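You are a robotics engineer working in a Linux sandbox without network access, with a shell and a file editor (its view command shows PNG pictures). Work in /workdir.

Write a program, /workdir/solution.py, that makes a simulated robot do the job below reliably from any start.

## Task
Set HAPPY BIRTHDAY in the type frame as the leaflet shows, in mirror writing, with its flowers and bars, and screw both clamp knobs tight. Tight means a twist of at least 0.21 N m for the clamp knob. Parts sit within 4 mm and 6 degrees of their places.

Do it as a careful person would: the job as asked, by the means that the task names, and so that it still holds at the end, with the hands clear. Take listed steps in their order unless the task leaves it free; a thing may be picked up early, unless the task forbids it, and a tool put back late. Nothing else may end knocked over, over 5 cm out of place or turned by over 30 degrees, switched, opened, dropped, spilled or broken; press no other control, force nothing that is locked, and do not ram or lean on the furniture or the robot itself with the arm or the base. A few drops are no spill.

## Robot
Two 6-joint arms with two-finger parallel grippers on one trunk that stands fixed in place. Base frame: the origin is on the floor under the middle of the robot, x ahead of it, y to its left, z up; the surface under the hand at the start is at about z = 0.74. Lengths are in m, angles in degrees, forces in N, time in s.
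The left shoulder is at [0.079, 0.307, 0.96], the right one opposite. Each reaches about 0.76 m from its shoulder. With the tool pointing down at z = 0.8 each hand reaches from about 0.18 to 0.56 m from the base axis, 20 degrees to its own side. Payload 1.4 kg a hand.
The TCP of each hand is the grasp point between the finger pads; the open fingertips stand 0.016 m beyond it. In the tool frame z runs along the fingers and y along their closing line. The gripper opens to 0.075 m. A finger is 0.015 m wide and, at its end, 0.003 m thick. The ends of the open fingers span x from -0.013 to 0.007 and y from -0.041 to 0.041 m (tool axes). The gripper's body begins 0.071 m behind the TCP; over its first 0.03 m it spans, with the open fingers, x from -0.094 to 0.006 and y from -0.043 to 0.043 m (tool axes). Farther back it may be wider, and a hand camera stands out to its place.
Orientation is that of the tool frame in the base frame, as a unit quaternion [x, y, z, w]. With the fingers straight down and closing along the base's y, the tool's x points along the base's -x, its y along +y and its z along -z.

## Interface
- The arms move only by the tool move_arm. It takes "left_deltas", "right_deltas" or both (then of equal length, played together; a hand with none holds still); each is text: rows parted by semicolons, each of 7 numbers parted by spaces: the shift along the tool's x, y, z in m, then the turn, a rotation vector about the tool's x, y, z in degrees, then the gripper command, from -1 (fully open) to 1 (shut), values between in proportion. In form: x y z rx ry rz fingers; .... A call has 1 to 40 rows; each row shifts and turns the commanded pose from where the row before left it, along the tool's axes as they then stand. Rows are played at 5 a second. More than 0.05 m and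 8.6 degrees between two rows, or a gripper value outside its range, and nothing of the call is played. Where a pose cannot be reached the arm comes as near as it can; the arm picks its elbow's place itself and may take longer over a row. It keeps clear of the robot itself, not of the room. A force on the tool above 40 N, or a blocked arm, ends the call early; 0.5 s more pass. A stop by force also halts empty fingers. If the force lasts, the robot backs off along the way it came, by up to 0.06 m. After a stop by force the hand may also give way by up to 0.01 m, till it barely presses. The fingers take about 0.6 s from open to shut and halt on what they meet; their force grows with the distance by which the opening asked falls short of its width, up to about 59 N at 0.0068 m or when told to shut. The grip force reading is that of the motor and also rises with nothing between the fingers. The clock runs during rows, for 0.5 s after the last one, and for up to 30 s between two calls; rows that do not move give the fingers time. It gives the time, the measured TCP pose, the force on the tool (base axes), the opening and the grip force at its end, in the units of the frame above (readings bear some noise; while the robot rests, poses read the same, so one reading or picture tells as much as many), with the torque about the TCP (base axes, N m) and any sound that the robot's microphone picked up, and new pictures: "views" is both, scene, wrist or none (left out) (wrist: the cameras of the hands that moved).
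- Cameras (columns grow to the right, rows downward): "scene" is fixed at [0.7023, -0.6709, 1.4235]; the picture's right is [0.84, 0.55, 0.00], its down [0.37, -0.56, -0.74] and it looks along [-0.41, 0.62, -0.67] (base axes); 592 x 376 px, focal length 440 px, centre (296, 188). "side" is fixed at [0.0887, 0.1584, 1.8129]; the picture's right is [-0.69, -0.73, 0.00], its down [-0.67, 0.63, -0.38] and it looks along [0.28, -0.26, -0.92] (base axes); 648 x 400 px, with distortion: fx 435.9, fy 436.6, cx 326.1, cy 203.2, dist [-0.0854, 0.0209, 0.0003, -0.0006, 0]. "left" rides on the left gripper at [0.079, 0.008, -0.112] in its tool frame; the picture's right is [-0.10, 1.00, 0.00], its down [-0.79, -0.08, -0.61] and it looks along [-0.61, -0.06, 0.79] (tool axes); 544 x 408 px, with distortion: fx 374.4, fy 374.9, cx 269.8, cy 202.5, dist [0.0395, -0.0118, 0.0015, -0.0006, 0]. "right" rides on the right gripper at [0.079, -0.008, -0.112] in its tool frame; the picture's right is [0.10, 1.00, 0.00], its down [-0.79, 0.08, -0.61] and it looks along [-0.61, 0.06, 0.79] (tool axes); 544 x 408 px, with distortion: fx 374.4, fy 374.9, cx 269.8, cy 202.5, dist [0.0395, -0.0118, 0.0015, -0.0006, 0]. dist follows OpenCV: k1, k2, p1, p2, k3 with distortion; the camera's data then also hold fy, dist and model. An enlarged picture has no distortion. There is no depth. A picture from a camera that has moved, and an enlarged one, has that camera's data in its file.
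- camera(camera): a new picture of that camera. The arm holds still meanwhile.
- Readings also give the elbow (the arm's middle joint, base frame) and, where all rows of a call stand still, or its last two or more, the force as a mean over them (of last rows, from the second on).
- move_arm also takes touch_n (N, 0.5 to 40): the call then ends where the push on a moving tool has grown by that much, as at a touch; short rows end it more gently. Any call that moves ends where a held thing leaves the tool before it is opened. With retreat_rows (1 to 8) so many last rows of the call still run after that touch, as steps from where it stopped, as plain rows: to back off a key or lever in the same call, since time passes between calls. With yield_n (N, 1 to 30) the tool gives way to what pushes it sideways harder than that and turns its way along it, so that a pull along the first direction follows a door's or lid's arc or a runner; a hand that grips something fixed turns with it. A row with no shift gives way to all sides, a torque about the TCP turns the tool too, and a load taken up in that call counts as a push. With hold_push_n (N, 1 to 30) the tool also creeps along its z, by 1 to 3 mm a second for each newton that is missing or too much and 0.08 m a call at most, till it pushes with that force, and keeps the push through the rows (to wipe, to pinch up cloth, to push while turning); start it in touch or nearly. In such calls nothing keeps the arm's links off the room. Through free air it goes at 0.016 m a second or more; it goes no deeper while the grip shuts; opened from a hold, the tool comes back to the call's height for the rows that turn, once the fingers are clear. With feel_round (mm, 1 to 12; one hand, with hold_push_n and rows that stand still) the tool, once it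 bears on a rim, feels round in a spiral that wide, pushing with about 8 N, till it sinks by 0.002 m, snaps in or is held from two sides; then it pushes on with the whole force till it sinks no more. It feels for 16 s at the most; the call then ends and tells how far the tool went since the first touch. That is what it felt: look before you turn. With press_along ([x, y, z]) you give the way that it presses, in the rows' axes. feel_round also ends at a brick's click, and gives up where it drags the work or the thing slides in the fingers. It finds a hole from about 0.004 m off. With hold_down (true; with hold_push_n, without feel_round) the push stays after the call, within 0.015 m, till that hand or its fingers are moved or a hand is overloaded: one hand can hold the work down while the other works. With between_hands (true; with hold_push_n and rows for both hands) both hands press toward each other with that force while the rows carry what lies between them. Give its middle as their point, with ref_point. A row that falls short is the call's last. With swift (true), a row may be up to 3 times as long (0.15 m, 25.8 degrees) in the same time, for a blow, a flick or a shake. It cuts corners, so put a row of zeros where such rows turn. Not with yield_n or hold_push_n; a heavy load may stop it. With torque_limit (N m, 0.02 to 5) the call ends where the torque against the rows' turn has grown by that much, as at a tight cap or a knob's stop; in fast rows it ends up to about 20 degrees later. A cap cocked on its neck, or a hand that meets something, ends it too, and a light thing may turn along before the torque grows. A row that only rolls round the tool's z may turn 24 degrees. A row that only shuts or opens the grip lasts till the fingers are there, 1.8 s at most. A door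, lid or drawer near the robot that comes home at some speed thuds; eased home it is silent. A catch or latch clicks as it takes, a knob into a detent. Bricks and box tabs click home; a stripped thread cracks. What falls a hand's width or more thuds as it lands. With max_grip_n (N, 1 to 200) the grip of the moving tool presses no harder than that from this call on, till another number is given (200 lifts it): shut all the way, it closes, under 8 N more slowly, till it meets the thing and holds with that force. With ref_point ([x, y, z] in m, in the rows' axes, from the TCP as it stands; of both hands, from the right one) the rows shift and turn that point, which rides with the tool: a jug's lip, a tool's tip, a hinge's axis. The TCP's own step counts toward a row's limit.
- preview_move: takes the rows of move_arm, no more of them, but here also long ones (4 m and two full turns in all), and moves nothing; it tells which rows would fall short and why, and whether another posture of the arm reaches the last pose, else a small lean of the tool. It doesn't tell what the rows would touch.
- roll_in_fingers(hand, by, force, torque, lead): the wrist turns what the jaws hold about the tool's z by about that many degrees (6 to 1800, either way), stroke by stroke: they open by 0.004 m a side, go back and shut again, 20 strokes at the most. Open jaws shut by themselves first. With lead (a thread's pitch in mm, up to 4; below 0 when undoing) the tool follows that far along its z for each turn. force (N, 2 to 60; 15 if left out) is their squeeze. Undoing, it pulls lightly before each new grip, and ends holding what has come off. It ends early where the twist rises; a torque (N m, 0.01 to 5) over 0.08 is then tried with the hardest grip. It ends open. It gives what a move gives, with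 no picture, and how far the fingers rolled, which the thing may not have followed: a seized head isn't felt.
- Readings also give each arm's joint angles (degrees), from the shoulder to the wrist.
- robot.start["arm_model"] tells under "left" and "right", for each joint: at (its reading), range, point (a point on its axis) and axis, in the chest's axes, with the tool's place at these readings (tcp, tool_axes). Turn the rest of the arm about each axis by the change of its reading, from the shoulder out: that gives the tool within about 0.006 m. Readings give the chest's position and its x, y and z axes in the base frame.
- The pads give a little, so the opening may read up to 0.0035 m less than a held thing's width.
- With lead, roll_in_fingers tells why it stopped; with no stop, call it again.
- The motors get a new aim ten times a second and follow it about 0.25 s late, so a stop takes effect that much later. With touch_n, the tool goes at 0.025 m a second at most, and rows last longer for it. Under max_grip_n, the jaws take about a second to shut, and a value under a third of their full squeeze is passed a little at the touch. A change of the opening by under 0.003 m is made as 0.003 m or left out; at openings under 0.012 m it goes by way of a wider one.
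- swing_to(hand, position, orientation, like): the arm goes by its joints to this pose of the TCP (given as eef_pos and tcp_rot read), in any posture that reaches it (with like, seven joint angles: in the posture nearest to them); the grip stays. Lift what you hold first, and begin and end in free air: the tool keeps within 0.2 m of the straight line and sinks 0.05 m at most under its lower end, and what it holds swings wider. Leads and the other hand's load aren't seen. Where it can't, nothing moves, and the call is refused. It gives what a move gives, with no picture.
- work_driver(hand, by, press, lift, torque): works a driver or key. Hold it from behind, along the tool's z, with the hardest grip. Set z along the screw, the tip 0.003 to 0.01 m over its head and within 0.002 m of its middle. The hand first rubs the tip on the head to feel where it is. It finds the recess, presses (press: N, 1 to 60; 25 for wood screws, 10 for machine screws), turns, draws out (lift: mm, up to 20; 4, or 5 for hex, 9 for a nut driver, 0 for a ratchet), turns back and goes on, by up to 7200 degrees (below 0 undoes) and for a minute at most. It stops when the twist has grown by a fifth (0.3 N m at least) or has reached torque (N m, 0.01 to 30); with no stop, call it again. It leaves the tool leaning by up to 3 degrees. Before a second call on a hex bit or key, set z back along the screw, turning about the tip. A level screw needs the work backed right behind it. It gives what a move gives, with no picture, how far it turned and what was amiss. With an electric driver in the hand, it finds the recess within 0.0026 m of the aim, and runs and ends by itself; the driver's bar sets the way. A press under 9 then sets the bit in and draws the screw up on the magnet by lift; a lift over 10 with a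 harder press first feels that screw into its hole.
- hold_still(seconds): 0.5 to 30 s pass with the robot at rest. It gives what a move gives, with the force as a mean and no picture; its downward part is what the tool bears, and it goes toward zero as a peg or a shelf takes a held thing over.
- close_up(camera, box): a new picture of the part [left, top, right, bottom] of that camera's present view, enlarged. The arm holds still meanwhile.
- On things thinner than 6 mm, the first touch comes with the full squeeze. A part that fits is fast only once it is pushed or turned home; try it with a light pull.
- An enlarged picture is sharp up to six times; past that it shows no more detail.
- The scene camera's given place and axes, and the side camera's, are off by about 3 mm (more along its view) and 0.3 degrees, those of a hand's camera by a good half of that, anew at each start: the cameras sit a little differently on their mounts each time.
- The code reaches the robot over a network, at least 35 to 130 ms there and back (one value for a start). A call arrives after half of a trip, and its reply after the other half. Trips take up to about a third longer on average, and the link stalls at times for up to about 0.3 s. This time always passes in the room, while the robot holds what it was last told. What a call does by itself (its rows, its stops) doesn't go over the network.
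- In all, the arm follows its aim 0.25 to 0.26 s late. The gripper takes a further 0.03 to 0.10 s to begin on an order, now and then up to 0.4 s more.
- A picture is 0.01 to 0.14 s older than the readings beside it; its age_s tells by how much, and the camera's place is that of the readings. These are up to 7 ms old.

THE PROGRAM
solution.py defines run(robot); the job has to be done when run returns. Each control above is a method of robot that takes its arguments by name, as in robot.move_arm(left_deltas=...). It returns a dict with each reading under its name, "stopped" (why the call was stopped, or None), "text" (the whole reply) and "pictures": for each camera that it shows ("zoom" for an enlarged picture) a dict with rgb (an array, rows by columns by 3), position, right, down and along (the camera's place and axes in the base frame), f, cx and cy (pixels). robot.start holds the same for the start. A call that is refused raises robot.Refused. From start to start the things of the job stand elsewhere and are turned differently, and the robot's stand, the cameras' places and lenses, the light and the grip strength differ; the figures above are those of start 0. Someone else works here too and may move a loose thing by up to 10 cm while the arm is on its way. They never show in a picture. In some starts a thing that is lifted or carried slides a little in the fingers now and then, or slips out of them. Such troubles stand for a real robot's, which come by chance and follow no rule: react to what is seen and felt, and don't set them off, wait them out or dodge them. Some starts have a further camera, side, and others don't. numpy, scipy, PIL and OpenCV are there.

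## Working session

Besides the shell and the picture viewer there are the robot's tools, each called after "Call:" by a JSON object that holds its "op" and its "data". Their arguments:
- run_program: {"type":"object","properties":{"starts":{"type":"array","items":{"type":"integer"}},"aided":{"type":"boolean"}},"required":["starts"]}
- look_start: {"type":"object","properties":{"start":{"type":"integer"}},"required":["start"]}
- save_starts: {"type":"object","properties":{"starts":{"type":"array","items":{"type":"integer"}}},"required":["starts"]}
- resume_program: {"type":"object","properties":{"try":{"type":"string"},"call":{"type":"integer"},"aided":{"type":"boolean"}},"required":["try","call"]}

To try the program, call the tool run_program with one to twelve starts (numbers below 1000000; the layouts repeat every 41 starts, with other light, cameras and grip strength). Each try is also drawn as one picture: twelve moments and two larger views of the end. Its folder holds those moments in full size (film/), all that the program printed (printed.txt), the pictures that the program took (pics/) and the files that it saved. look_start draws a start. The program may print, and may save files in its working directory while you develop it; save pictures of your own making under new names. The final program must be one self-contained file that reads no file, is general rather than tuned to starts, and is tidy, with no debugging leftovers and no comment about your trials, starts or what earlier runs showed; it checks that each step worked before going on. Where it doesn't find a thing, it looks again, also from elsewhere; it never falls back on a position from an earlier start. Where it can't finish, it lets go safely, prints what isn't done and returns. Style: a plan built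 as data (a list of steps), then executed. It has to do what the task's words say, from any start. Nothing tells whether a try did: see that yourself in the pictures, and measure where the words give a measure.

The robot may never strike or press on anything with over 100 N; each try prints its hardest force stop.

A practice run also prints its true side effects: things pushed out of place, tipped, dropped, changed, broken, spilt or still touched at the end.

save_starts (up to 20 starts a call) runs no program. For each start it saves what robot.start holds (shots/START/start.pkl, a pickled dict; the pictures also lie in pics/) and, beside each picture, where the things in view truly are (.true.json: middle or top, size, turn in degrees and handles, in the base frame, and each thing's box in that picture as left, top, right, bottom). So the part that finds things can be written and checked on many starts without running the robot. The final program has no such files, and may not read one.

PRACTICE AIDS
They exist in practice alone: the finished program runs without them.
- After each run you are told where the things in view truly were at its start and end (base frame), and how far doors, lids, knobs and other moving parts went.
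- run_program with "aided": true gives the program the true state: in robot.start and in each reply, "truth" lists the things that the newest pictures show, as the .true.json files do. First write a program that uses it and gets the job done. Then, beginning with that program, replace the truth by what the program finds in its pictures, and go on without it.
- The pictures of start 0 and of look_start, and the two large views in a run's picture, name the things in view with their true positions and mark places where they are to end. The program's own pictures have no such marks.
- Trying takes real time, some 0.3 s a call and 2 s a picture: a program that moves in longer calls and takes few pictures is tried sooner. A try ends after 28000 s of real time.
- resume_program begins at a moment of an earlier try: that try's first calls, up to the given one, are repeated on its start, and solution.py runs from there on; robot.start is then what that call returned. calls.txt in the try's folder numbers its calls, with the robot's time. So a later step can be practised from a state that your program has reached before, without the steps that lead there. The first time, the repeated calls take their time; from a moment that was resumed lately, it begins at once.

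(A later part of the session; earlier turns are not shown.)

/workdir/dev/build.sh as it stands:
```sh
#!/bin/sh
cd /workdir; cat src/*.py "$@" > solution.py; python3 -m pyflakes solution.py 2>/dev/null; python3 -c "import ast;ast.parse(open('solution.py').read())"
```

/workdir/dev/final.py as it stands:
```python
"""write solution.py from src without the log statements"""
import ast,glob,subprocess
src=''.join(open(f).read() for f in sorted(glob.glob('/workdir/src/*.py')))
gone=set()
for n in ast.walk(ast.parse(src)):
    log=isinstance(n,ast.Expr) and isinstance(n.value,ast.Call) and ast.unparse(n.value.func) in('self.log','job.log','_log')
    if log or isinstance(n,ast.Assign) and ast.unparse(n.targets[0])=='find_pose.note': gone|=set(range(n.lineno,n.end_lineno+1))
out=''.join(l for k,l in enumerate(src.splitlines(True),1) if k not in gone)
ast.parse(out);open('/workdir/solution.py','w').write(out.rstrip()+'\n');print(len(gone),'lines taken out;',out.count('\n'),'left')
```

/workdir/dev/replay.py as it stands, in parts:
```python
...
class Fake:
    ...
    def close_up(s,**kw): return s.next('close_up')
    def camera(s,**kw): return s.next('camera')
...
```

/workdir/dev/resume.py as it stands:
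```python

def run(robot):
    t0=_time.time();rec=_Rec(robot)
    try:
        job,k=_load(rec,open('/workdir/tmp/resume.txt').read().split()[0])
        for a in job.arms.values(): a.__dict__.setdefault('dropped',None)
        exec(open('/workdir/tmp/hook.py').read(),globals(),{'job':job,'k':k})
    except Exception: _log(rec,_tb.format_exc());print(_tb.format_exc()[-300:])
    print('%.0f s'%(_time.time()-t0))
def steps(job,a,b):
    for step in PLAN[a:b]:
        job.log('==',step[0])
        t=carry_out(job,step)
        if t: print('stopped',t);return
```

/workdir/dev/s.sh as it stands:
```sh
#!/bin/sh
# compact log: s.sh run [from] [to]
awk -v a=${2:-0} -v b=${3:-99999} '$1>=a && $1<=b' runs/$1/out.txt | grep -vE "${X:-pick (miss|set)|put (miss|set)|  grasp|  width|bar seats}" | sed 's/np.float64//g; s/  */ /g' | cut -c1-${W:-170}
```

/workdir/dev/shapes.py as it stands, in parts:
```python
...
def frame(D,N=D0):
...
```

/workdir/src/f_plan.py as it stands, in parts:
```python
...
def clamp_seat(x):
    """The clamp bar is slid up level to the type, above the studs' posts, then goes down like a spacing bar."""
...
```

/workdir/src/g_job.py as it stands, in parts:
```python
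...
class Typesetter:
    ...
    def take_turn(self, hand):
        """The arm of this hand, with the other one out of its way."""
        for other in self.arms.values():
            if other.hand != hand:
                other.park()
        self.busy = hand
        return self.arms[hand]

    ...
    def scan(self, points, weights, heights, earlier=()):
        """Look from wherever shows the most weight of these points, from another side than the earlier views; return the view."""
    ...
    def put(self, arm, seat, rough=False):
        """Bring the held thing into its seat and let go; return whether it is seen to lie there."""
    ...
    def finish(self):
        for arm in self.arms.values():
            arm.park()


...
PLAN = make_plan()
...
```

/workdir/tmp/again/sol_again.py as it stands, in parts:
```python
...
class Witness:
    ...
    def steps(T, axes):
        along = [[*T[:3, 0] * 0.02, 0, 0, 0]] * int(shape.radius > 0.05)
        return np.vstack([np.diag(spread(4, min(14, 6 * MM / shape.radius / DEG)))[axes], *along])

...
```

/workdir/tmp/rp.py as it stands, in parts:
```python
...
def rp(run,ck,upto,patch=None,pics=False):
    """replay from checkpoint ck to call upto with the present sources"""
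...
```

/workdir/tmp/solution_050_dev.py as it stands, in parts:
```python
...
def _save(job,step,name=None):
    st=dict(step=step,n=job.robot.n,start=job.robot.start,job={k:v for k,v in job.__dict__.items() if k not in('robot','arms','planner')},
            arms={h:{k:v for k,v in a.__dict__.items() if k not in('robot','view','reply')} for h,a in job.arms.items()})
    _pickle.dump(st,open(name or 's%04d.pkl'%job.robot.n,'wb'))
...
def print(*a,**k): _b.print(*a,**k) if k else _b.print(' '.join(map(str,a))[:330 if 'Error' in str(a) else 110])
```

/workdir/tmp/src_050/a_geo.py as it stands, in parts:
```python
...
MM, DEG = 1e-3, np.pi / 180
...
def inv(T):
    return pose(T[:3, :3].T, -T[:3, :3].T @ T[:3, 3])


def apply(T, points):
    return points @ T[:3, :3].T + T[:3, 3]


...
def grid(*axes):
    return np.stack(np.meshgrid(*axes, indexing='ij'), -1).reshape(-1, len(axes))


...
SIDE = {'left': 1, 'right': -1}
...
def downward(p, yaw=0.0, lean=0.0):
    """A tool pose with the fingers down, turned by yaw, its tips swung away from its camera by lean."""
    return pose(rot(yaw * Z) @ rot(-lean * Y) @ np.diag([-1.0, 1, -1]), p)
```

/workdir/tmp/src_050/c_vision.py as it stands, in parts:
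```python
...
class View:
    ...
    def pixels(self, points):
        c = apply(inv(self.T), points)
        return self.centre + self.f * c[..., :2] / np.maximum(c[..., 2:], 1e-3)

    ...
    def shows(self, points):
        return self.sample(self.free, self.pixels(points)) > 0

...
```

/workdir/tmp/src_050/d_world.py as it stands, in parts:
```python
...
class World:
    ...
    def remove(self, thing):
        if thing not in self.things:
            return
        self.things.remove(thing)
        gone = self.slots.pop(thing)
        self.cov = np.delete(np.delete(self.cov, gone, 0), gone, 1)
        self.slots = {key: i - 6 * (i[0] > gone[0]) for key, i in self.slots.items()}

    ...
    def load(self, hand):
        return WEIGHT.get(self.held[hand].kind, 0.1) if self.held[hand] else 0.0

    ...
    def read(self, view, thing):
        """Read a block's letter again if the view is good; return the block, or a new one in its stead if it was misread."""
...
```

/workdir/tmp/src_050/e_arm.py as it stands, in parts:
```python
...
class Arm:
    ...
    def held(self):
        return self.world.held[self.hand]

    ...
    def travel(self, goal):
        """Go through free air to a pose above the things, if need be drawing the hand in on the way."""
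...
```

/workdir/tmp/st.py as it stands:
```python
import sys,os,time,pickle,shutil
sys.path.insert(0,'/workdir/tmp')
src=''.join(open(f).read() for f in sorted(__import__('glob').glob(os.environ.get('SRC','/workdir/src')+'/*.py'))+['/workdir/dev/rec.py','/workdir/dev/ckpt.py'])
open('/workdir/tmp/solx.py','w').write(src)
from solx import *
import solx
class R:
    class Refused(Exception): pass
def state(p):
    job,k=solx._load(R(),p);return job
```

```bash
cd /workdir; X=XXXX sh dev/s.sh 052_start64 | cut -c1-200; python3 - <<'E'
import pickle
f=open('/workdir/runs/052_start64/log.pkl','rb');pickle.load(f)
for _ in range(12): n,k,r=pickle.load(f)
print(r.keys());print(r['text'][:900])
E
```

```text
 762 1449 == see that knob 1 is still tight
 768 1456 knob seen True [-55.3 -50.1 22.4]
 769 1458 knob grip 0.0243
 786 1482 stroke True 22.4 [148. 80.] [0.09, 0.07, 0.05, 0.04, 0.05, 0.08, 0.07, 0.08, 0.04, 0.05, 0.05, 0.07, 0.05, 0.06, 0.06, 0.07, 0.09] 0.0243
 792 1491 knob grip 0.0243
 795 1501 stroke False 22.2 [148. -84.] [0.07, 0.07, 0.06] 0.0243
 798 1510 knob seen True [-55.3 -50.1 21.7]
 801 1514 knob grip 0.0247
 804 1524 stroke False 21.7 [148. -84.] [0.04, 0.08, 0.06] 0.0247
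 809 1536 knob grip 0.0251
 812 1546 stroke False 21.1 [148. -84.] [0.08, 0.07, 0.04] 0.0251
 815 1555 knob seen True [-55.2 -50.1 20.5]
 818 1559 knob grip 0.0247
 819 1562 stroke False 20.5 [148. 70.667] [0.36] 0.0247
 822 1566 knob seen True [-55.2 -50.1 20.4]
 825 1570 knob grip 0.0243
 827 1572 stroke True 20.4 [148. 140.] [0.44, 0.46] 0.0243
 829 1575 == check the forme
 836 1593 proof [('clamp', (2.1), (0.5), (-3.1))] []
 836 1593 == take the hands clear
dict_keys(['stopped', 'text', 'clock', 'left_eef_pos', 'left_tcp_rot', 'left_contact_force', 'left_ft_torque', 'left_grip_width', 'left_grip_force', 'left_joint angles', 'left_elbow', 'right_eef_pos', 'right_tcp_rot', 'right_contact_force', 'right_ft_torque', 'right_grip_width', 'right_grip_force', 'right_joint angles', 'right_elbow', "right joints allow a turn about the tool's z of", 'chest position', 'chest axes', 'pictures'])
clock: 1461.8
left_eef_pos: [0.2059, 0.4471, 0.9799]
left_tcp_rot: [-0.431, 0.903, -0.001, -0.006]
left_contact_force: [0.3, 0.1, -0.8]
left_ft_torque: [-0.01, -0.01, 0.01]
left_grip_width: 0.0
left_grip_force: 39.9
left_joint angles: [-46.2, -4.0, 0.0, 108.6, 76.1, 90.1, 4.8]
left_elbow: [0.0611, 0.301, 1.223]
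right_eef_pos: [0.4075, -0.0895, 0.798]
right_tcp_rot: [0.928, -0.371, 0.022, -0.028]
right_contact_force: [-0.8, -1.2, 0.0]
right_ft_torque: [-0.19, 0.18, 0.05]
right_grip_width: 0.0243
right_grip_force: 51.2
right_joint angles: [37.6, 34.7, 0.0, 102.8, 38.4, 90.5, -98.9]
right_elbow: [0.195, -0.1959, 1.177]
right joints allow a turn about the tool's z of: [220.0, -20.0]
chest position: [0.0003, 0.0001, 0.96]
chest axes: [[1.0, 0.0, -0.0001], [0.0, 1.0, 0.0], [0.0001, 0.0, 1.0]]
```

```bash
cd /workdir; cat > tmp/hook.py <<'E'
def go(job,k):
    for a in job.arms.values(): a.read(job.robot.hold_still(seconds=0.5))
    job.parts.pop('clamp')
    steps(job,[s[0] for s in PLAN].index('lay the clamp bar'),None)
go(job,k)
E
echo /workdir/runs/050_start64/s0541.pkl > tmp/resume.txt
```

```text
(no output)
```

Call:
{"op": "resume_program", "data": {"try": "050_start64", "call": 541}}

```text
start 64: the program ran to its end; ended at 1881 s after 389 calls; force stops 0; side effects: none; picture: runs/053_start64/film.png
truly, at the start (base frame, m): flower type block middle [0.334, -0.361, 0.752], turned -164.0 degrees; letter h type block middle [0.47, -0.372, 0.752], turned -95.0 degrees; letter a type block middle [0.264, 0.101, 0.752], turned 32.0 degrees; letter p type block middle [0.464, -0.212, 0.752], turned 158.0 degrees; letter p type block middle [0.448, -0.419, 0.752], turned -9.0 degrees; letter y type block middle [0.382, 0.253, 0.752], turned -107.0 degrees; flower type block middle [0.483, 0.077, 0.752], turned -83.0 degrees; letter b type block middle [0.379, 0.1, 0.752], turned 53.0 degrees; letter i type block middle [0.337, -0.147, 0.752], turned 108.0 degrees; letter r type block middle [0.326, 0.06, 0.752], turned -134.0 degrees; letter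 t type block middle [0.28, -0.388, 0.752], turned 123.0 degrees; letter h type block middle [0.577, 0.33, 0.752], turned -90.0 degrees; letter d type block middle [0.488, -0.277, 0.752], turned -13.0 degrees; letter a type block middle [0.295, 0.0, 0.752], turned 138.0 degrees; letter y type block middle [0.28, -0.119, 0.752], turned -90.0 degrees; spacing bar middle [0.455, 0.181, 0.747], turned 3.0 degrees
truly, at the end (base frame, m): flower type block middle [0.508, -0.118, 0.758], turned -90.0 degrees; letter h type block middle [0.508, -0.094, 0.758], turned 90.0 degrees; letter a type block middle [0.46, -0.005, 0.758], turned -90.0 degrees; letter p type block middle [0.508, -0.049, 0.758], turned -90.0 degrees; letter p type block middle [0.508, -0.03, 0.758], turned -90.0 degrees; letter y type block middle [0.46, 0.019, 0.758], turned -90.0 degrees; flower type block middle [0.508, 0.016, 0.758], turned -90.0 degrees; letter b type block middle [0.46, -0.122, 0.758], turned -90.0 degrees; letter i type block middle [0.46, -0.106, 0.758], turned 90.0 degrees; letter r type block middle [0.46, -0.089, 0.758], turned -90.0 degrees; letter t type block middle [0.46, -0.069, 0.758], turned -90.0 degrees; letter h type block middle [0.46, -0.049, 0.758], turned 90.0 degrees; letter d type block middle [0.46, -0.027, 0.758], turned -90.0 degrees; letter a type block middle [0.508, -0.071, 0.758], turned -90.0 degrees; letter y type block middle [0.508, -0.009, 0.758], turned -90.0 degrees; spacing bar middle [0.532, -0.05, 0.753], turned -90.0 degrees
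722 s
```

```bash
cd /workdir; sh dev/s.sh 053_start64 | grep -vE "knob (seen|grip)|stroke False" | cut -c1-200
```

```text
 543 961 == lay the clamp bar
 543 961 lies False [ 3.6 2.8 0.3 0.3 0. -3.7]
 549 976 inspected 2.2 0.0 [ 3.1 3.1 -3.2]
 551 980 inspected 3.6 0.66 [ 2.9 3.1 -2.9]
 553 984 locate clamp [ 0.432 -0.08 0.749] 0.53 [0.77]
 555 988 locate clamp [ 0.432 -0.08 0.749] 0.64 [0.77 0.66]
 557 994 locate clamp [ 0.426 -0.086 0.763] 0.59 [0.76 0.66 0.47]
 560 1007 locate clamp [ 0.426 -0.02 0.763] 0.65 [0.76 nan nan 0.71]
 563 1020 locate clamp [ 0.426 -0.086 0.763] 0.64 [0.76 0.66 0.47 0.78 nan]
 563 1020 ease in [-33.171 2.9 13.458] -32.26665949305223 83.89454215271056 0.9999997637759704 -0.9999375381653145
 563 1020 push 0.09046105399456572 left
 567 1041 stroke from [-0.4 0.3 -0.8 0.2 0.1 -0.1]
 568 1043 stroked [ 1.1 3.7 -0.2 0.7 0. 0.3]
 571 1046 push 0.06732452450125063 left
 575 1053 stroke from [-0.9 1.1 0.3 0.1 0.6 0.2]
 576 1055 stroked [-12.1 0.5 2.1 1. 2.2 -0.6]
 581 1062 inspected 8.9 0.0 [ 0.7 2.7 -1. ]
 583 1065 inspected 4.3 0.67 [ 1.4 3. -1.2]
 583 1065 TROUBLE lay the clamp bar the clamp does not lie flat in the frame 
 587 1070 locate clamp [ 0.426 -0.122 0.756] 0.53 [0.78]
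 589 1079 locate clamp [ 0.426 -0.05 0.77 ] 0.54 [0.6 0.61]
 591 1084 locate clamp [ 0.426 -0.092 0.763] 0.61 [0.66 0.46 0.73]
 594 1097 locate clamp [ 0.426 -0.092 0.763] 0.62 [0.66 0.46 0.73 0.57]
 594 1097 located clamp False [ 0.431 -0.052 0.757] [ 0.05 0.47 -0.88] 102 ([((0.88), False, [0.1, 0.5, -0.9])], 603)
 594 1097 righting ((51.8), 'left', 1.0, array([ 0.47, -0.02, -0.88]), array([ 0., -0., -1.]), array([ 0., -0., -1.]))
 602 1130 TROUBLE lay the clamp bar the fingers did not close on the clamp 
 607 1137 locate clamp [ 0.426 -0.026 0.756] 0.56 [0.81]
 609 1141 locate clamp [ 0.426 -0.026 0.763] 0.59 [0.8 0.54]
 612 1154 locate clamp [ 0.426 -0.11 0.749] 0.71 [0.82 nan 0.84]
 614 1160 locate clamp [ 0.426 -0.11 0.756] 0.73 [0.81 nan 0.83 0.77]
 617 1172 locate clamp [ 0.426 -0.086 0.756] 0.65 [0.77 nan 0.69 0.79 0.46]
 617 1172 located clamp True [ 0.424 -0.056 0.76 ] [ 0. -0. 1.] 89 ([((1.2), True, [0.0, -0.0, 1.0]), ((1.2), True, [-0.0, 0.0, 1.0]), ((1.2), True, [-0.0, 0.0, 1.0]), ((
 617 1172 righting ((0.5), 'right', 0.09, array([ 0.26, -0.01, -0.97]), array([0., 0., 1.]), array([0., 0., 1.]))
 626 1203 lay down clamp 0.5 [0.325 0. ] [0. 0. 1.] [0. 0. 1.]
 632 1212 put down [-0.2 0.1 1.1 -0.1 0.3 -0. ]
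 632 1212 hang -0.6
 638 1220 locate clamp [ 0.324 -0.05 0.756] 0.52 [0.79]
 640 1227 locate clamp [ 0.324 -0.032 0.756] 0.51 [0.74 nan]
 642 1230 locate clamp [ 0.324 -0.032 0.756] 0.54 [0.74 nan 0.48]
 644 1236 locate clamp [ 0.324 -0.032 0.756] 0.52 [0.74 nan 0.48 0.43]
 646 1242 locate clamp [0.324 0.028 0.756] 0.69 [0.72 nan nan nan 0.82]
 649 1256 locate clamp [ 0.324 -0.032 0.756] 0.59 [0.74 nan 0.48 0.43 0.84 nan]
 649 1256 located clamp True [ 0.324 -0.001 0.754] [0. 0. 1.] -90 ([((1.09), True, [-0.0, -0.0, 1.0]), ((1.09), True, [0.0, 0.0, 1.0]), ((1.08), True, [0.0, 0.0, 1.0])], 
 650 1256 scan {'clamp': 1} 0
 652 1266 move clamp right cost 1.4 direct [ 0.325 -0.001] [ 0. 1.794 35.731] [-0. -0.174 -0.985] 0.0417
 667 1296 put down [-1.9 3.5 3. 0.7 0.1 0.1]
 667 1296 hang 1.7
 670 1299 lies False [-1.1 -0.5 -0. -0. 0. -0. ]
 672 1302 inspected 0.1 0.0 [-1.1 -0.5 -0.1]
 675 1315 inspected -0.1 0.81 [-1. -0.6 -0.1]
 675 1315 == start knob 1 on its stud
 675 1315 move knob right cost 5.9 direct [ 0.42 -0.312] [ 1. 0. 30.] [ 0. 0. -1.] 0.043
 695 1348 put down [ 0.1 -0. 2.9 0.1 -0.1 -0.1]
 695 1348 knob pressed [148. -84.] [-55.138 -50.028 25.94 ]
 697 1358 knob pulled [-55.776 -47.874 25.583] [-0.124 -1.24 0.823] [0.7, 0.1, -9.5]
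 699 1360 == screw knob 1 tight
 788 1576 stroke True 20.8 [148. 120.] [0.23, 0.28, 0.25, 0.16, 0.24, 0.42, 0.43] 0.0243
 790 1579 == start knob 2 on its stud
 790 1579 move knob right cost 7.6 direct [ 0.608 -0.263] [-6.891 -1.846 28.356] [ 0.483 0.129 -0.866] 0.043
 808 1607 put down [-0.2 0.3 4.2 0.3 -0.4 0.4]
 808 1607 knob pressed [128. -76.] [-55.361 50.254 27.219]
 810 1616 knob pulled [-53.905 47.142 27.315] [-0.117 0.179 1.149] [0.8, 1.0, -7.8]
 812 1618 == screw knob 2 tight
 907 1846 stroke True 20.7 [160. 124.] [0.46, 0.37, 0.27, 0.24, 0.41, 0.31, 0.38, 0.5, 0.5] 0.0243
 909 1849 == see that knob 1 is still tight
 919 1861 stroke True 20.4 [148. 136.] [0.39, 0.49, 0.5] 0.0243
 921 1864 == check the forme
 927 1874 proof [('Y', (-0.2), (1.9), (-0.1))] []
 927 1874 == take the hands clear
```

```bash
cd /workdir; SRC=/workdir/tmp/src_050 python3 - <<'E' 2>&1 | tail -5
import sys;sys.path.insert(0,'/workdir/tmp')
from rp import *
job=rp('050_start64',514,529)
print(job.robot.n,[a.held and a.held.kind for a in job.arms.values()])
job.robot.n=530
solx._save(job,0,'/workdir/tmp/s64_530.pkl')
E
cat > tmp/hook.py <<'E'
def go(job,k):
    for a in job.arms.values(): a.read(job.robot.hold_still(seconds=0.5))
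    k=[s[0] for s in PLAN].index('lay the clamp bar');seat=clamp_seat(PLAN[k][2][0]);arm=job.arms['right']
    lower=Typesetter.lower;first=[1]
    def lower2(self,*a):
        if first: return first.pop()
        return lower(self,*a)
    Typesetter.lower=lower2
    job.log('put',job.put(arm,seat))
    steps(job,k,k+1);job.finish()
go(job,k)
E
echo /workdir/tmp/s64_530.pkl > tmp/resume.txt
```

```text
replay: upto
529 [None, 'clamp']
```

Call:
{"op": "resume_program", "data": {"try": "050_start64", "call": 530}}

```text
start 64: the program ran to its end; ended at 971 s after 21 calls; force stops 0; side effects: none; picture: runs/054_start64/film.png
truly, at the start (base frame, m): flower type block middle [0.334, -0.361, 0.752], turned -164.0 degrees; letter h type block middle [0.47, -0.372, 0.752], turned -95.0 degrees; letter a type block middle [0.264, 0.101, 0.752], turned 32.0 degrees; letter p type block middle [0.464, -0.212, 0.752], turned 158.0 degrees; letter p type block middle [0.448, -0.419, 0.752], turned -9.0 degrees; letter y type block middle [0.382, 0.253, 0.752], turned -107.0 degrees; flower type block middle [0.483, 0.077, 0.752], turned -83.0 degrees; letter b type block middle [0.379, 0.1, 0.752], turned 53.0 degrees; letter i type block middle [0.337, -0.147, 0.752], turned 108.0 degrees; letter r type block middle [0.326, 0.06, 0.752], turned -134.0 degrees; letter t type block middle [0.28, -0.388, 0.752], turned 123.0 degrees; letter h type block middle [0.577, 0.33, 0.752], turned -90.0 degrees; letter d type block middle [0.488, -0.277, 0.752], turned -13.0 degrees; letter a type block middle [0.295, 0.0, 0.752], turned 138.0 degrees; letter y type block middle [0.28, -0.119, 0.752], turned -90.0 degrees; spacing bar middle [0.455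, 0.181, 0.747], turned 3.0 degrees
truly, at the end (base frame, m): flower type block middle [0.508, -0.118, 0.758], turned -90.0 degrees; letter h type block middle [0.508, -0.094, 0.758], turned 90.0 degrees; letter a type block middle [0.46, -0.005, 0.758], turned -90.0 degrees; letter p type block middle [0.508, -0.049, 0.758], turned -90.0 degrees; letter p type block middle [0.508, -0.03, 0.758], turned -90.0 degrees; letter y type block middle [0.46, 0.018, 0.758], turned -90.0 degrees; flower type block middle [0.508, 0.016, 0.758], turned -90.0 degrees; letter b type block middle [0.46, -0.122, 0.758], turned -90.0 degrees; letter i type block middle [0.46, -0.106, 0.758], turned 90.0 degrees; letter r type block middle [0.46, -0.089, 0.758], turned -90.0 degrees; letter t type block middle [0.46, -0.069, 0.758], turned -90.0 degrees; letter h type block middle [0.46, -0.049, 0.758], turned 90.0 degrees; letter d type block middle [0.46, -0.028, 0.758], turned -90.0 degrees; letter a type block middle [0.508, -0.071, 0.758], turned -90.0 degrees; letter y type block middle [0.508, -0.009, 0.758], turned -90.0 degrees; spacing bar middle [0.532, -0.05, 0.753], turned -90.0 degrees
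40 s
```

```bash
cd /workdir; sh dev/s.sh 054_start64 | cut -c1-200
```

```text
 532 930 hang 9.5
 540 944 put down [-1.5 3.1 2. 0.4 -0.1 0.2]
 540 944 hang 0.4
 543 946 put True
 543 946 == lay the clamp bar
 543 946 lies False [-0.4 -0.4 -0. 0. 0. -0.2]
 547 952 inspected 0.1 0.0 [-0.1 -0.4 0.1]
 550 964 inspected -0.0 0.92 [-0.6 -0.4 0.2]
```

```bash
cd /workdir; cat dev/full.py; cat > dev/audit.py <<'E'

def _audit(job):
    """dev only: the true end state, from aided replies"""
    w=job.world;T={}
    c=w.frame.T[:3,3]
    for hand in ('right','left'):
        arm=job.take_turn(hand);arm.opening=0
        arm.travel(downward([c[0]-0.06,c[1]+0.06*SIDE[hand],0.93],-15*DEG*SIDE[hand],0))
        r=job.robot.camera(camera=hand);t=r.get('truth');t=t.get('things',[]) if isinstance(t,dict) else t or []
        cv2.imwrite('end_%s.png'%hand,r['pictures'][hand]['rgb'][...,::-1])
        for x in t: T[x['name'],tuple(x['centre'])]=x
        if len(T)>=21: break
    _pickle.dump(list(T.values()),open('truth_end.pkl','wb'))
    job.finish()
E
cat > tmp/hook.py <<'E'
def go(job,k):
    for a in job.arms.values(): a.read(job.robot.hold_still(seconds=0.5))
    _audit(job)
go(job,k)
E
echo /workdir/runs/050_start64/s0764.pkl > tmp/resume.txt;  sh dev/build.sh dev/rec.py dev/ckpt.py dev/drop.py dev/audit.py dev/resume.py
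```

```text
_run=run
def run(robot):
    t0=_time.time();rec=_Rec(robot)
    try: _run(rec)
    except Exception: _log(rec,_tb.format_exc());print(_tb.format_exc()[-300:])
    print('%.0f s'%(_time.time()-t0))
import builtins as _b
def print(*a,**k): _b.print(*a,**k) if k else _b.print(' '.join(map(str,a))[:330 if 'Error' in str(a) else 110])
```

Call:
{"op": "resume_program", "data": {"try": "050_start64", "call": 764, "aided": true}}

```text
start 64: the program ran to its end; ended at 1469 s after 6 calls; force stops 0; side effects: none; picture: runs/055_start64/film.png
truly, at the start (base frame, m): flower type block middle [0.334, -0.361, 0.752], turned -164.0 degrees; letter h type block middle [0.47, -0.372, 0.752], turned -95.0 degrees; letter a type block middle [0.264, 0.101, 0.752], turned 32.0 degrees; letter p type block middle [0.464, -0.212, 0.752], turned 158.0 degrees; letter p type block middle [0.448, -0.419, 0.752], turned -9.0 degrees; letter y type block middle [0.382, 0.253, 0.752], turned -107.0 degrees; flower type block middle [0.483, 0.077, 0.752], turned -83.0 degrees; letter b type block middle [0.379, 0.1, 0.752], turned 53.0 degrees; letter i type block middle [0.337, -0.147, 0.752], turned 108.0 degrees; letter r type block middle [0.326, 0.06, 0.752], turned -134.0 degrees; letter t type block middle [0.28, -0.388, 0.752], turned 123.0 degrees; letter h type block middle [0.577, 0.33, 0.752], turned -90.0 degrees; letter d type block middle [0.488, -0.277, 0.752], turned -13.0 degrees; letter a type block middle [0.295, 0.0, 0.752], turned 138.0 degrees; letter y type block middle [0.28, -0.119, 0.752], turned -90.0 degrees; spacing bar middle [0.455, 0.181, 0.747], turned 3.0 degrees
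truly, at the end (base frame, m): flower type block middle [0.508, -0.118, 0.758], turned -90.0 degrees; letter h type block middle [0.508, -0.094, 0.758], turned 90.0 degrees; letter a type block middle [0.46, -0.005, 0.758], turned -90.0 degrees; letter p type block middle [0.508, -0.049, 0.758], turned -90.0 degrees; letter p type block middle [0.508, -0.03, 0.758], turned -90.0 degrees; letter y type block middle [0.46, 0.018, 0.758], turned -90.0 degrees; flower type block middle [0.508, 0.016, 0.758], turned -90.0 degrees; letter b type block middle [0.46, -0.122, 0.758], turned -90.0 degrees; letter i type block middle [0.46, -0.106, 0.758], turned 90.0 degrees; letter r type block middle [0.46, -0.089, 0.758], turned -90.0 degrees; letter t type block middle [0.46, -0.069, 0.758], turned -90.0 degrees; letter h type block middle [0.46, -0.049, 0.758], turned 90.0 degrees; letter d type block middle [0.46, -0.028, 0.758], turned -90.0 degrees; letter a type block middle [0.508, -0.071, 0.758], turned -90.0 degrees; letter y type block middle [0.508, -0.009, 0.758], turned -90.0 degrees; spacing bar middle [0.532, -0.05, 0.753], turned -90.0 degrees
vel(downward([c[0]-0.06,c[1]+0.06*SIDE[hand],0.93],-15*DEG*SIDE[hand],0))
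    ~~~~~~~~~~^^^^^^^^^^^^^^^^^^^^^^^^^^^^^^^^^^^^^^^^^^^^^^^^^^^^^^^^^^^^^^^^^^^^^^
  File "solution.py", line 1557, in travel
    raise Trouble(f'no free way for the {hand} arm')
solmod.Trouble: no free way for the left arm

8 s
```

```bash
cd /workdir; python3 - <<'E'
import pickle
T=pickle.load(open('/workdir/runs/055_start64/truth_end.pkl','rb'))
print(len(T))
for t in T:
    if 'letter' not in t['name']: print({k:v for k,v in t.items() if 'box' not in k})
E
```

```text
Traceback (most recent call last):
  File "<stdin>", line 2, in <module>
FileNotFoundError: [Errno 2] No such file or directory: '/workdir/runs/055_start64/truth_end.pkl'
```

```bash
cd /workdir; cat > dev/audit.py <<'E'

def _audit(job):
    """dev only: the true end state, from aided replies"""
    w=job.world;T={};cam=job.robot.camera
    def camera(**kw):
        r=cam(**kw);t=r.get('truth');t=t.get('things',[]) if isinstance(t,dict) else t or []
        for x in t: T[x['name'],tuple(x['centre'])]=x
        return r
    job.robot.camera=camera
    pts=apply(w.frame.T,grid([-.06,0,.06],[-.07,0,.07],[.02]));views=[]
    for i in range(3):
        views.append(job.scan(pts,np.ones(len(pts)),(0.26,0.32),views))
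        cv2.imwrite('end%d.png'%i,views[-1].rgb[...,::-1])
        if sum(any(s in n for s in('knob','bar','frame','chase')) for n,_ in T)>=6: break
    _pickle.dump(list(T.values()),open('truth_end.pkl','wb'))
    job.finish()
E
sh dev/build.sh dev/rec.py dev/ckpt.py dev/drop.py dev/audit.py dev/resume.py
```

```text
(no output)
```

Call:
{"op": "resume_program", "data": {"try": "050_start64", "call": 764, "aided": true}}

```text
start 64: the program ran to its end; ended at 1486 s after 10 calls; force stops 0; side effects: none; picture: runs/056_start64/film.png
truly, at the start (base frame, m): flower type block middle [0.334, -0.361, 0.752], turned -164.0 degrees; letter h type block middle [0.47, -0.372, 0.752], turned -95.0 degrees; letter a type block middle [0.264, 0.101, 0.752], turned 32.0 degrees; letter p type block middle [0.464, -0.212, 0.752], turned 158.0 degrees; letter p type block middle [0.448, -0.419, 0.752], turned -9.0 degrees; letter y type block middle [0.382, 0.253, 0.752], turned -107.0 degrees; flower type block middle [0.483, 0.077, 0.752], turned -83.0 degrees; letter b type block middle [0.379, 0.1, 0.752], turned 53.0 degrees; letter i type block middle [0.337, -0.147, 0.752], turned 108.0 degrees; letter r type block middle [0.326, 0.06, 0.752], turned -134.0 degrees; letter t type block middle [0.28, -0.388, 0.752], turned 123.0 degrees; letter h type block middle [0.577, 0.33, 0.752], turned -90.0 degrees; letter d type block middle [0.488, -0.277, 0.752], turned -13.0 degrees; letter a type block middle [0.295, 0.0, 0.752], turned 138.0 degrees; letter y type block middle [0.28, -0.119, 0.752], turned -90.0 degrees; spacing bar middle [0.455, 0.181, 0.747], turned 3.0 degrees
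truly, at the end (base frame, m): flower type block middle [0.508, -0.118, 0.758], turned -90.0 degrees; letter h type block middle [0.508, -0.094, 0.758], turned 90.0 degrees; letter a type block middle [0.46, -0.005, 0.758], turned -90.0 degrees; letter p type block middle [0.508, -0.049, 0.758], turned -90.0 degrees; letter p type block middle [0.508, -0.03, 0.758], turned -90.0 degrees; letter y type block middle [0.46, 0.018, 0.758], turned -90.0 degrees; flower type block middle [0.508, 0.016, 0.758], turned -90.0 degrees; letter b type block middle [0.46, -0.122, 0.758], turned -90.0 degrees; letter i type block middle [0.46, -0.106, 0.758], turned 90.0 degrees; letter r type block middle [0.46, -0.089, 0.758], turned -90.0 degrees; letter t type block middle [0.46, -0.069, 0.758], turned -90.0 degrees; letter h type block middle [0.46, -0.049, 0.758], turned 90.0 degrees; letter d type block middle [0.46, -0.028, 0.758], turned -90.0 degrees; letter a type block middle [0.508, -0.071, 0.758], turned -90.0 degrees; letter y type block middle [0.508, -0.009, 0.758], turned -90.0 degrees; spacing bar middle [0.532, -0.05, 0.753], turned -90.0 degrees
19 s
```

```bash
cd /workdir; python3 - <<'E'
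import pickle
T=pickle.load(open('/workdir/runs/056_start64/truth_end.pkl','rb'))
print(len(T))
for t in T:
    if 'letter' not in t['name']: print({k:v for k,v in t.items() if 'box' not in k})
E
```

```text
16
{'name': 'flower type block', 'centre': [0.508, -0.118, 0.758], 'size': [0.027, 0.03, 0.023], 'yaw': -90.0, 'tilt': 0, 'foot_top_z': [0.746, 0.769]}
{'name': 'flower type block', 'centre': [0.508, 0.016, 0.758], 'size': [0.027, 0.03, 0.023], 'yaw': -90.0, 'tilt': 0, 'foot_top_z': [0.746, 0.769]}
{'name': 'spacing bar', 'centre': [0.532, -0.05, 0.753], 'size': [0.162, 0.018, 0.015], 'yaw': -90.0, 'tilt': 0, 'foot_top_z': [0.746, 0.761]}
```

```bash
cd /workdir; cat > dev/audit.py <<'E'

def _audit(job):
    """dev only: the true end state, from aided replies"""
    w=job.world;T={}
    pts=apply(w.frame.T,grid([-.06,0,.06],[-.07,0,.07],[.02]));views=[]
    todo=[[.0175,0,.02],[.0175,.05,.02],[-.033,0,.034],[-.055,-.05,.04],[-.055,.05,.04],[.065,0,.02],[0,0,.02]]
    for i in range(2):
        v=job.scan(pts,np.ones(len(pts)),(0.26,0.32),views);views.append(v)
        cv2.imwrite('end%d.png'%i,v.rgb[...,::-1])
        for p in list(todo):
            P=apply(w.frame.T,np.array([p]))
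            if v.shows(P)[0]:
                u=v.pixels(P)[0];box=np.clip(np.r_[u-22,u+22],0,[543,407,543,407]).astype(int).tolist()
                try: r=job.robot.close_up(camera=v.hand,box=box)
                except job.robot.Refused: continue
                t=r.get('truth');t=t.get('things',[]) if isinstance(t,dict) else t or []
                for x in t: T[x['name'],tuple(x['centre'])]=x
                todo.remove(p)
        if not todo: break
    _pickle.dump(list(T.values()),open('truth_end.pkl','wb'))
    for t in T.values():
        if 'type block' not in t['name']: job.log('AUDIT',t['name'],(apply(inv(w.frame.T),np.array(t['centre']))/MM).round(0),t['yaw'],t['tilt'],t.get('foot_top_z'))
    job.finish()
E
sh dev/build.sh dev/rec.py dev/ckpt.py dev/drop.py dev/audit.py dev/resume.py
```

```text
(no output)
```

Call:
{"op": "resume_program", "data": {"try": "050_start64", "call": 764, "aided": true}}

```text
start 64: the program ran to its end; ended at 1466 s after 12 calls; force stops 0; side effects: none; picture: runs/057_start64/film.png
truly, at the start (base frame, m): flower type block middle [0.334, -0.361, 0.752], turned -164.0 degrees; letter h type block middle [0.47, -0.372, 0.752], turned -95.0 degrees; letter a type block middle [0.264, 0.101, 0.752], turned 32.0 degrees; letter p type block middle [0.464, -0.212, 0.752], turned 158.0 degrees; letter p type block middle [0.448, -0.419, 0.752], turned -9.0 degrees; letter y type block middle [0.382, 0.253, 0.752], turned -107.0 degrees; flower type block middle [0.483, 0.077, 0.752], turned -83.0 degrees; letter b type block middle [0.379, 0.1, 0.752], turned 53.0 degrees; letter i type block middle [0.337, -0.147, 0.752], turned 108.0 degrees; letter r type block middle [0.326, 0.06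, 0.752], turned -134.0 degrees; letter t type block middle [0.28, -0.388, 0.752], turned 123.0 degrees; letter h type block middle [0.577, 0.33, 0.752], turned -90.0 degrees; letter d type block middle [0.488, -0.277, 0.752], turned -13.0 degrees; letter a type block middle [0.295, 0.0, 0.752], turned 138.0 degrees; letter y type block middle [0.28, -0.119, 0.752], turned -90.0 degrees; spacing bar middle [0.455, 0.181, 0.747], turned 3.0 degrees
truly, at the end (base frame, m): flower type block middle [0.508, -0.118, 0.758], turned -90.0 degrees; letter h type block middle [0.508, -0.094, 0.758], turned 90.0 degrees; letter a type block middle [0.46, -0.005, 0.758], turned -90.0 degrees; letter p type block middle [0.508, -0.049, 0.758], turned -90.0 degrees; letter p type block middle [0.508, -0.03, 0.758], turned -90.0 degrees; letter y type block middle [0.46, 0.018, 0.758], turned -90.0 degrees; flower type block middle [0.508, 0.016, 0.758], turned -90.0 degrees; letter b type block middle [0.46, -0.122, 0.758], turned -90.0 degrees; letter i type block middle [0.46, -0.106, 0.758], turned 90.0 degrees; letter r type block middle [0.46, -0.089, 0.758], turned -90.0 degrees; letter t type block middle [0.46, -0.069, 0.758], turned -90.0 degrees; letter h type block middle [0.46, -0.049, 0.758], turned 90.0 degrees; letter d type block middle [0.46, -0.028, 0.758], turned -90.0 degrees; letter a type block middle [0.508, -0.071, 0.758], turned -90.0 degrees; letter y type block middle [0.508, -0.009, 0.758], turned -90.0 degrees; spacing bar middle [0.532, -0.05, 0.753], turned -90.0 degrees
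9 s
```

```bash
cd /workdir; cat runs/057_start64/out.txt; python3 - <<'E'
import pickle
T=pickle.load(open('/workdir/runs/057_start64/truth_end.pkl','rb'))
print(len(T))
for t in T:
    if 'type block' not in t['name']: print({k:v for k,v in t.items() if 'box' not in k})
E
```

```text
 775  1460 AUDIT spacing bar [72.  7. 13.] -90.0 0 [0.746, 0.761]
16
{'name': 'spacing bar', 'centre': [0.532, -0.05, 0.753], 'size': [0.162, 0.018, 0.015], 'yaw': -90.0, 'tilt': 0, 'foot_top_z': [0.746, 0.761]}
```

```bash
cd /workdir; rm dev/audit.py; python3 dev/final.py; awk 'length>140{print NR": "$0}' solution.py
```

```text
38 lines taken out; 2703 left
137:     p = shoulder(hand) + 0.02 * out + UPPER_ARM * ray(lift) + FOREARM * ray(lift + elbow - BEND) + 0.074 * ray(pitch) + 0.044 * x + 0.1663 * z
303:         self.ink = cv2.fillPoly(np.zeros((256, 256), np.uint8), [np.int32(loop / INK_PIXEL + 128.5) for loop in letter], 1) if letter else None
307:         self.edges = np.vstack([prism_edges(*p, look, step) for p in prisms] + [prism_edges(loop, WOOD, RELIEF, INK, step) for loop in letter])
796:         odd = cv2.GaussianBlur((self.chance[..., materials] * (1 - near)).sum(-1) * view.free, (0, 0), 5 * MM * view.f / (view.eye[2] - TABLE))
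874:         poses = climbed([pose(R, centre - R @ shape.middle) for R in Rotation.random(600, random_state=0).as_matrix()], 8, free) + climbed(poses, 3, free)
1185:         fits = [(score + fit.share, kind, fit) for score, kind, fit in fits if convincing(kind, fit, 0.85 if kind in WIDTH else 0.5 if kind in LONG else 0.7)]
1207:         if (view.detail(thing.middle) < 0.75 or unit(view.eye - thing.middle)[2] < LEGIBLE or not view.shows(np.linspace(top, top[::-1], 5)).all()
1542:         middles = [np.r_[ik(hand, downward(base + rot(azimuth * Z) @ p, azimuth))[:5], (q0[5] + q1[5]) / 2] for p in ([.36, 0, .86], [.32, 0, 1])]
1543:         drawn = [[self.world.angles_for(hand, shift(d * unit((base - T[:3, 3]) * [1, 1, 0])) @ T) for T in (self.tool, goal)] for d in (0.08, 0.16)]
1682:             for yaw, width, places, z in gripping_faces(kind) for x, back, lean in itertools.product(places, (0, np.pi), range(-10, 45, 10))]
1700:     options = [(level, width)] if kind == 'knob' else [(axis * np.copysign(1, axis @ line), across) for axis, across, _ in pinch_lines(kind)]
1725:             awry = (skewed / 12) ** 2 + (tilt / 9) ** 2 + abs(x) / 4 if kind in WIDTH else (skewed / 3) ** 2 + (tilt / 12) ** 2 + abs(x) / 30
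1850:             return np.array([20 / sweep + 4 * abs(grip.T[2, 0]) if (sweep := sweeps[round(grip.T[2, 0], 3)]) > 1 else np.inf for grip in options])
1884:             totals = costs[k] + onward + self.reach(hand, spots, [options[k]])[:, 0] + 4 * np.linalg.norm(spots[:, :3, 3] - T[:3, 3], axis=1)
1902:             moves = [move for (thing, T), hand in itertools.product(starts, SIDE) for move in self.relays(thing, T, hand, options, spots, onward)]
1912:             moves += [Move(costs[k] + onward, thing, thing.T, hand, options[k], None) for k in np.argsort(costs)[:200] if np.isfinite(costs[k])]
1932:             tilts = [a * R @ grip.T[:3, 1] for a in (0, -12, 12, -22, 22)] + [a * X for a in (-38, 38) if kind == 'bar' and abs(R[2, 2]) > 0.5]
2010:             costs = [200 * max(0, 0.02 - room.gap(rim + way).min()) + 4 * shove - 400 * gain for way, shove, gain in zip(free, shoves, gains)]
2041:                 strokes += [Stroke(cost, hand, T, start, end, way, press) for cost, T in zip(costs, turns) if np.isfinite(cost) and askew < 2.5]
2094:         doubts = [axes @ np.diag((d * spread(1, 1)) ** 2) @ axes.T for d in ([0.8, 0.8, 0.6, 0.4, pivot, 0.4], [3.5, 1.2, 3.5, 0.8, 5 * pivot, 0.8])]
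2121:                 if body[:, 2].min() > world.cruise + 0.005 and world.easel.gap(body).min() > 0.035 and (body[:, 1] * SIDE[hand]).min() > -0.25:
2123:                     gain = weights @ (self.shown(blind, points) * np.minimum(blind.detail(points), 1 / heights[0] / 3)) / (1 + costs[k] / 12)
2199:             k = next(k for k in np.argsort(-support) if 0 < witnesses[-1].room.gap(points[k:k + 1]) < (0.025 if points[k, 2] > TABLE + 0.02 else 9))
2250:         if not (arm.held.placed or seat.stud) and world.solids().gap(apply(world.frame.T @ seat.home, arm.held.shape.edges[:, :3])).min() < 0:
2450:             far = [thing for kind in STOCK for thing in world.loose(kind) if world.in_frame(thing.T)[0, 3] > 0 and planner.takeable(thing) > 6]
2553:             moved = {t: (self.world.frame.T @ t.place - t.T)[:3, 3] * X for t in self.parts.values() if t is thing or t.place[0, 3] > home + 0.02}
2564:         arm.follow([self.world.angles_for(arm.hand, self.world.frame.T @ flat(*stud, np.interp(s, (0, 1), yaws), np.interp(s, (0, 1), heights)) @ tool)
```

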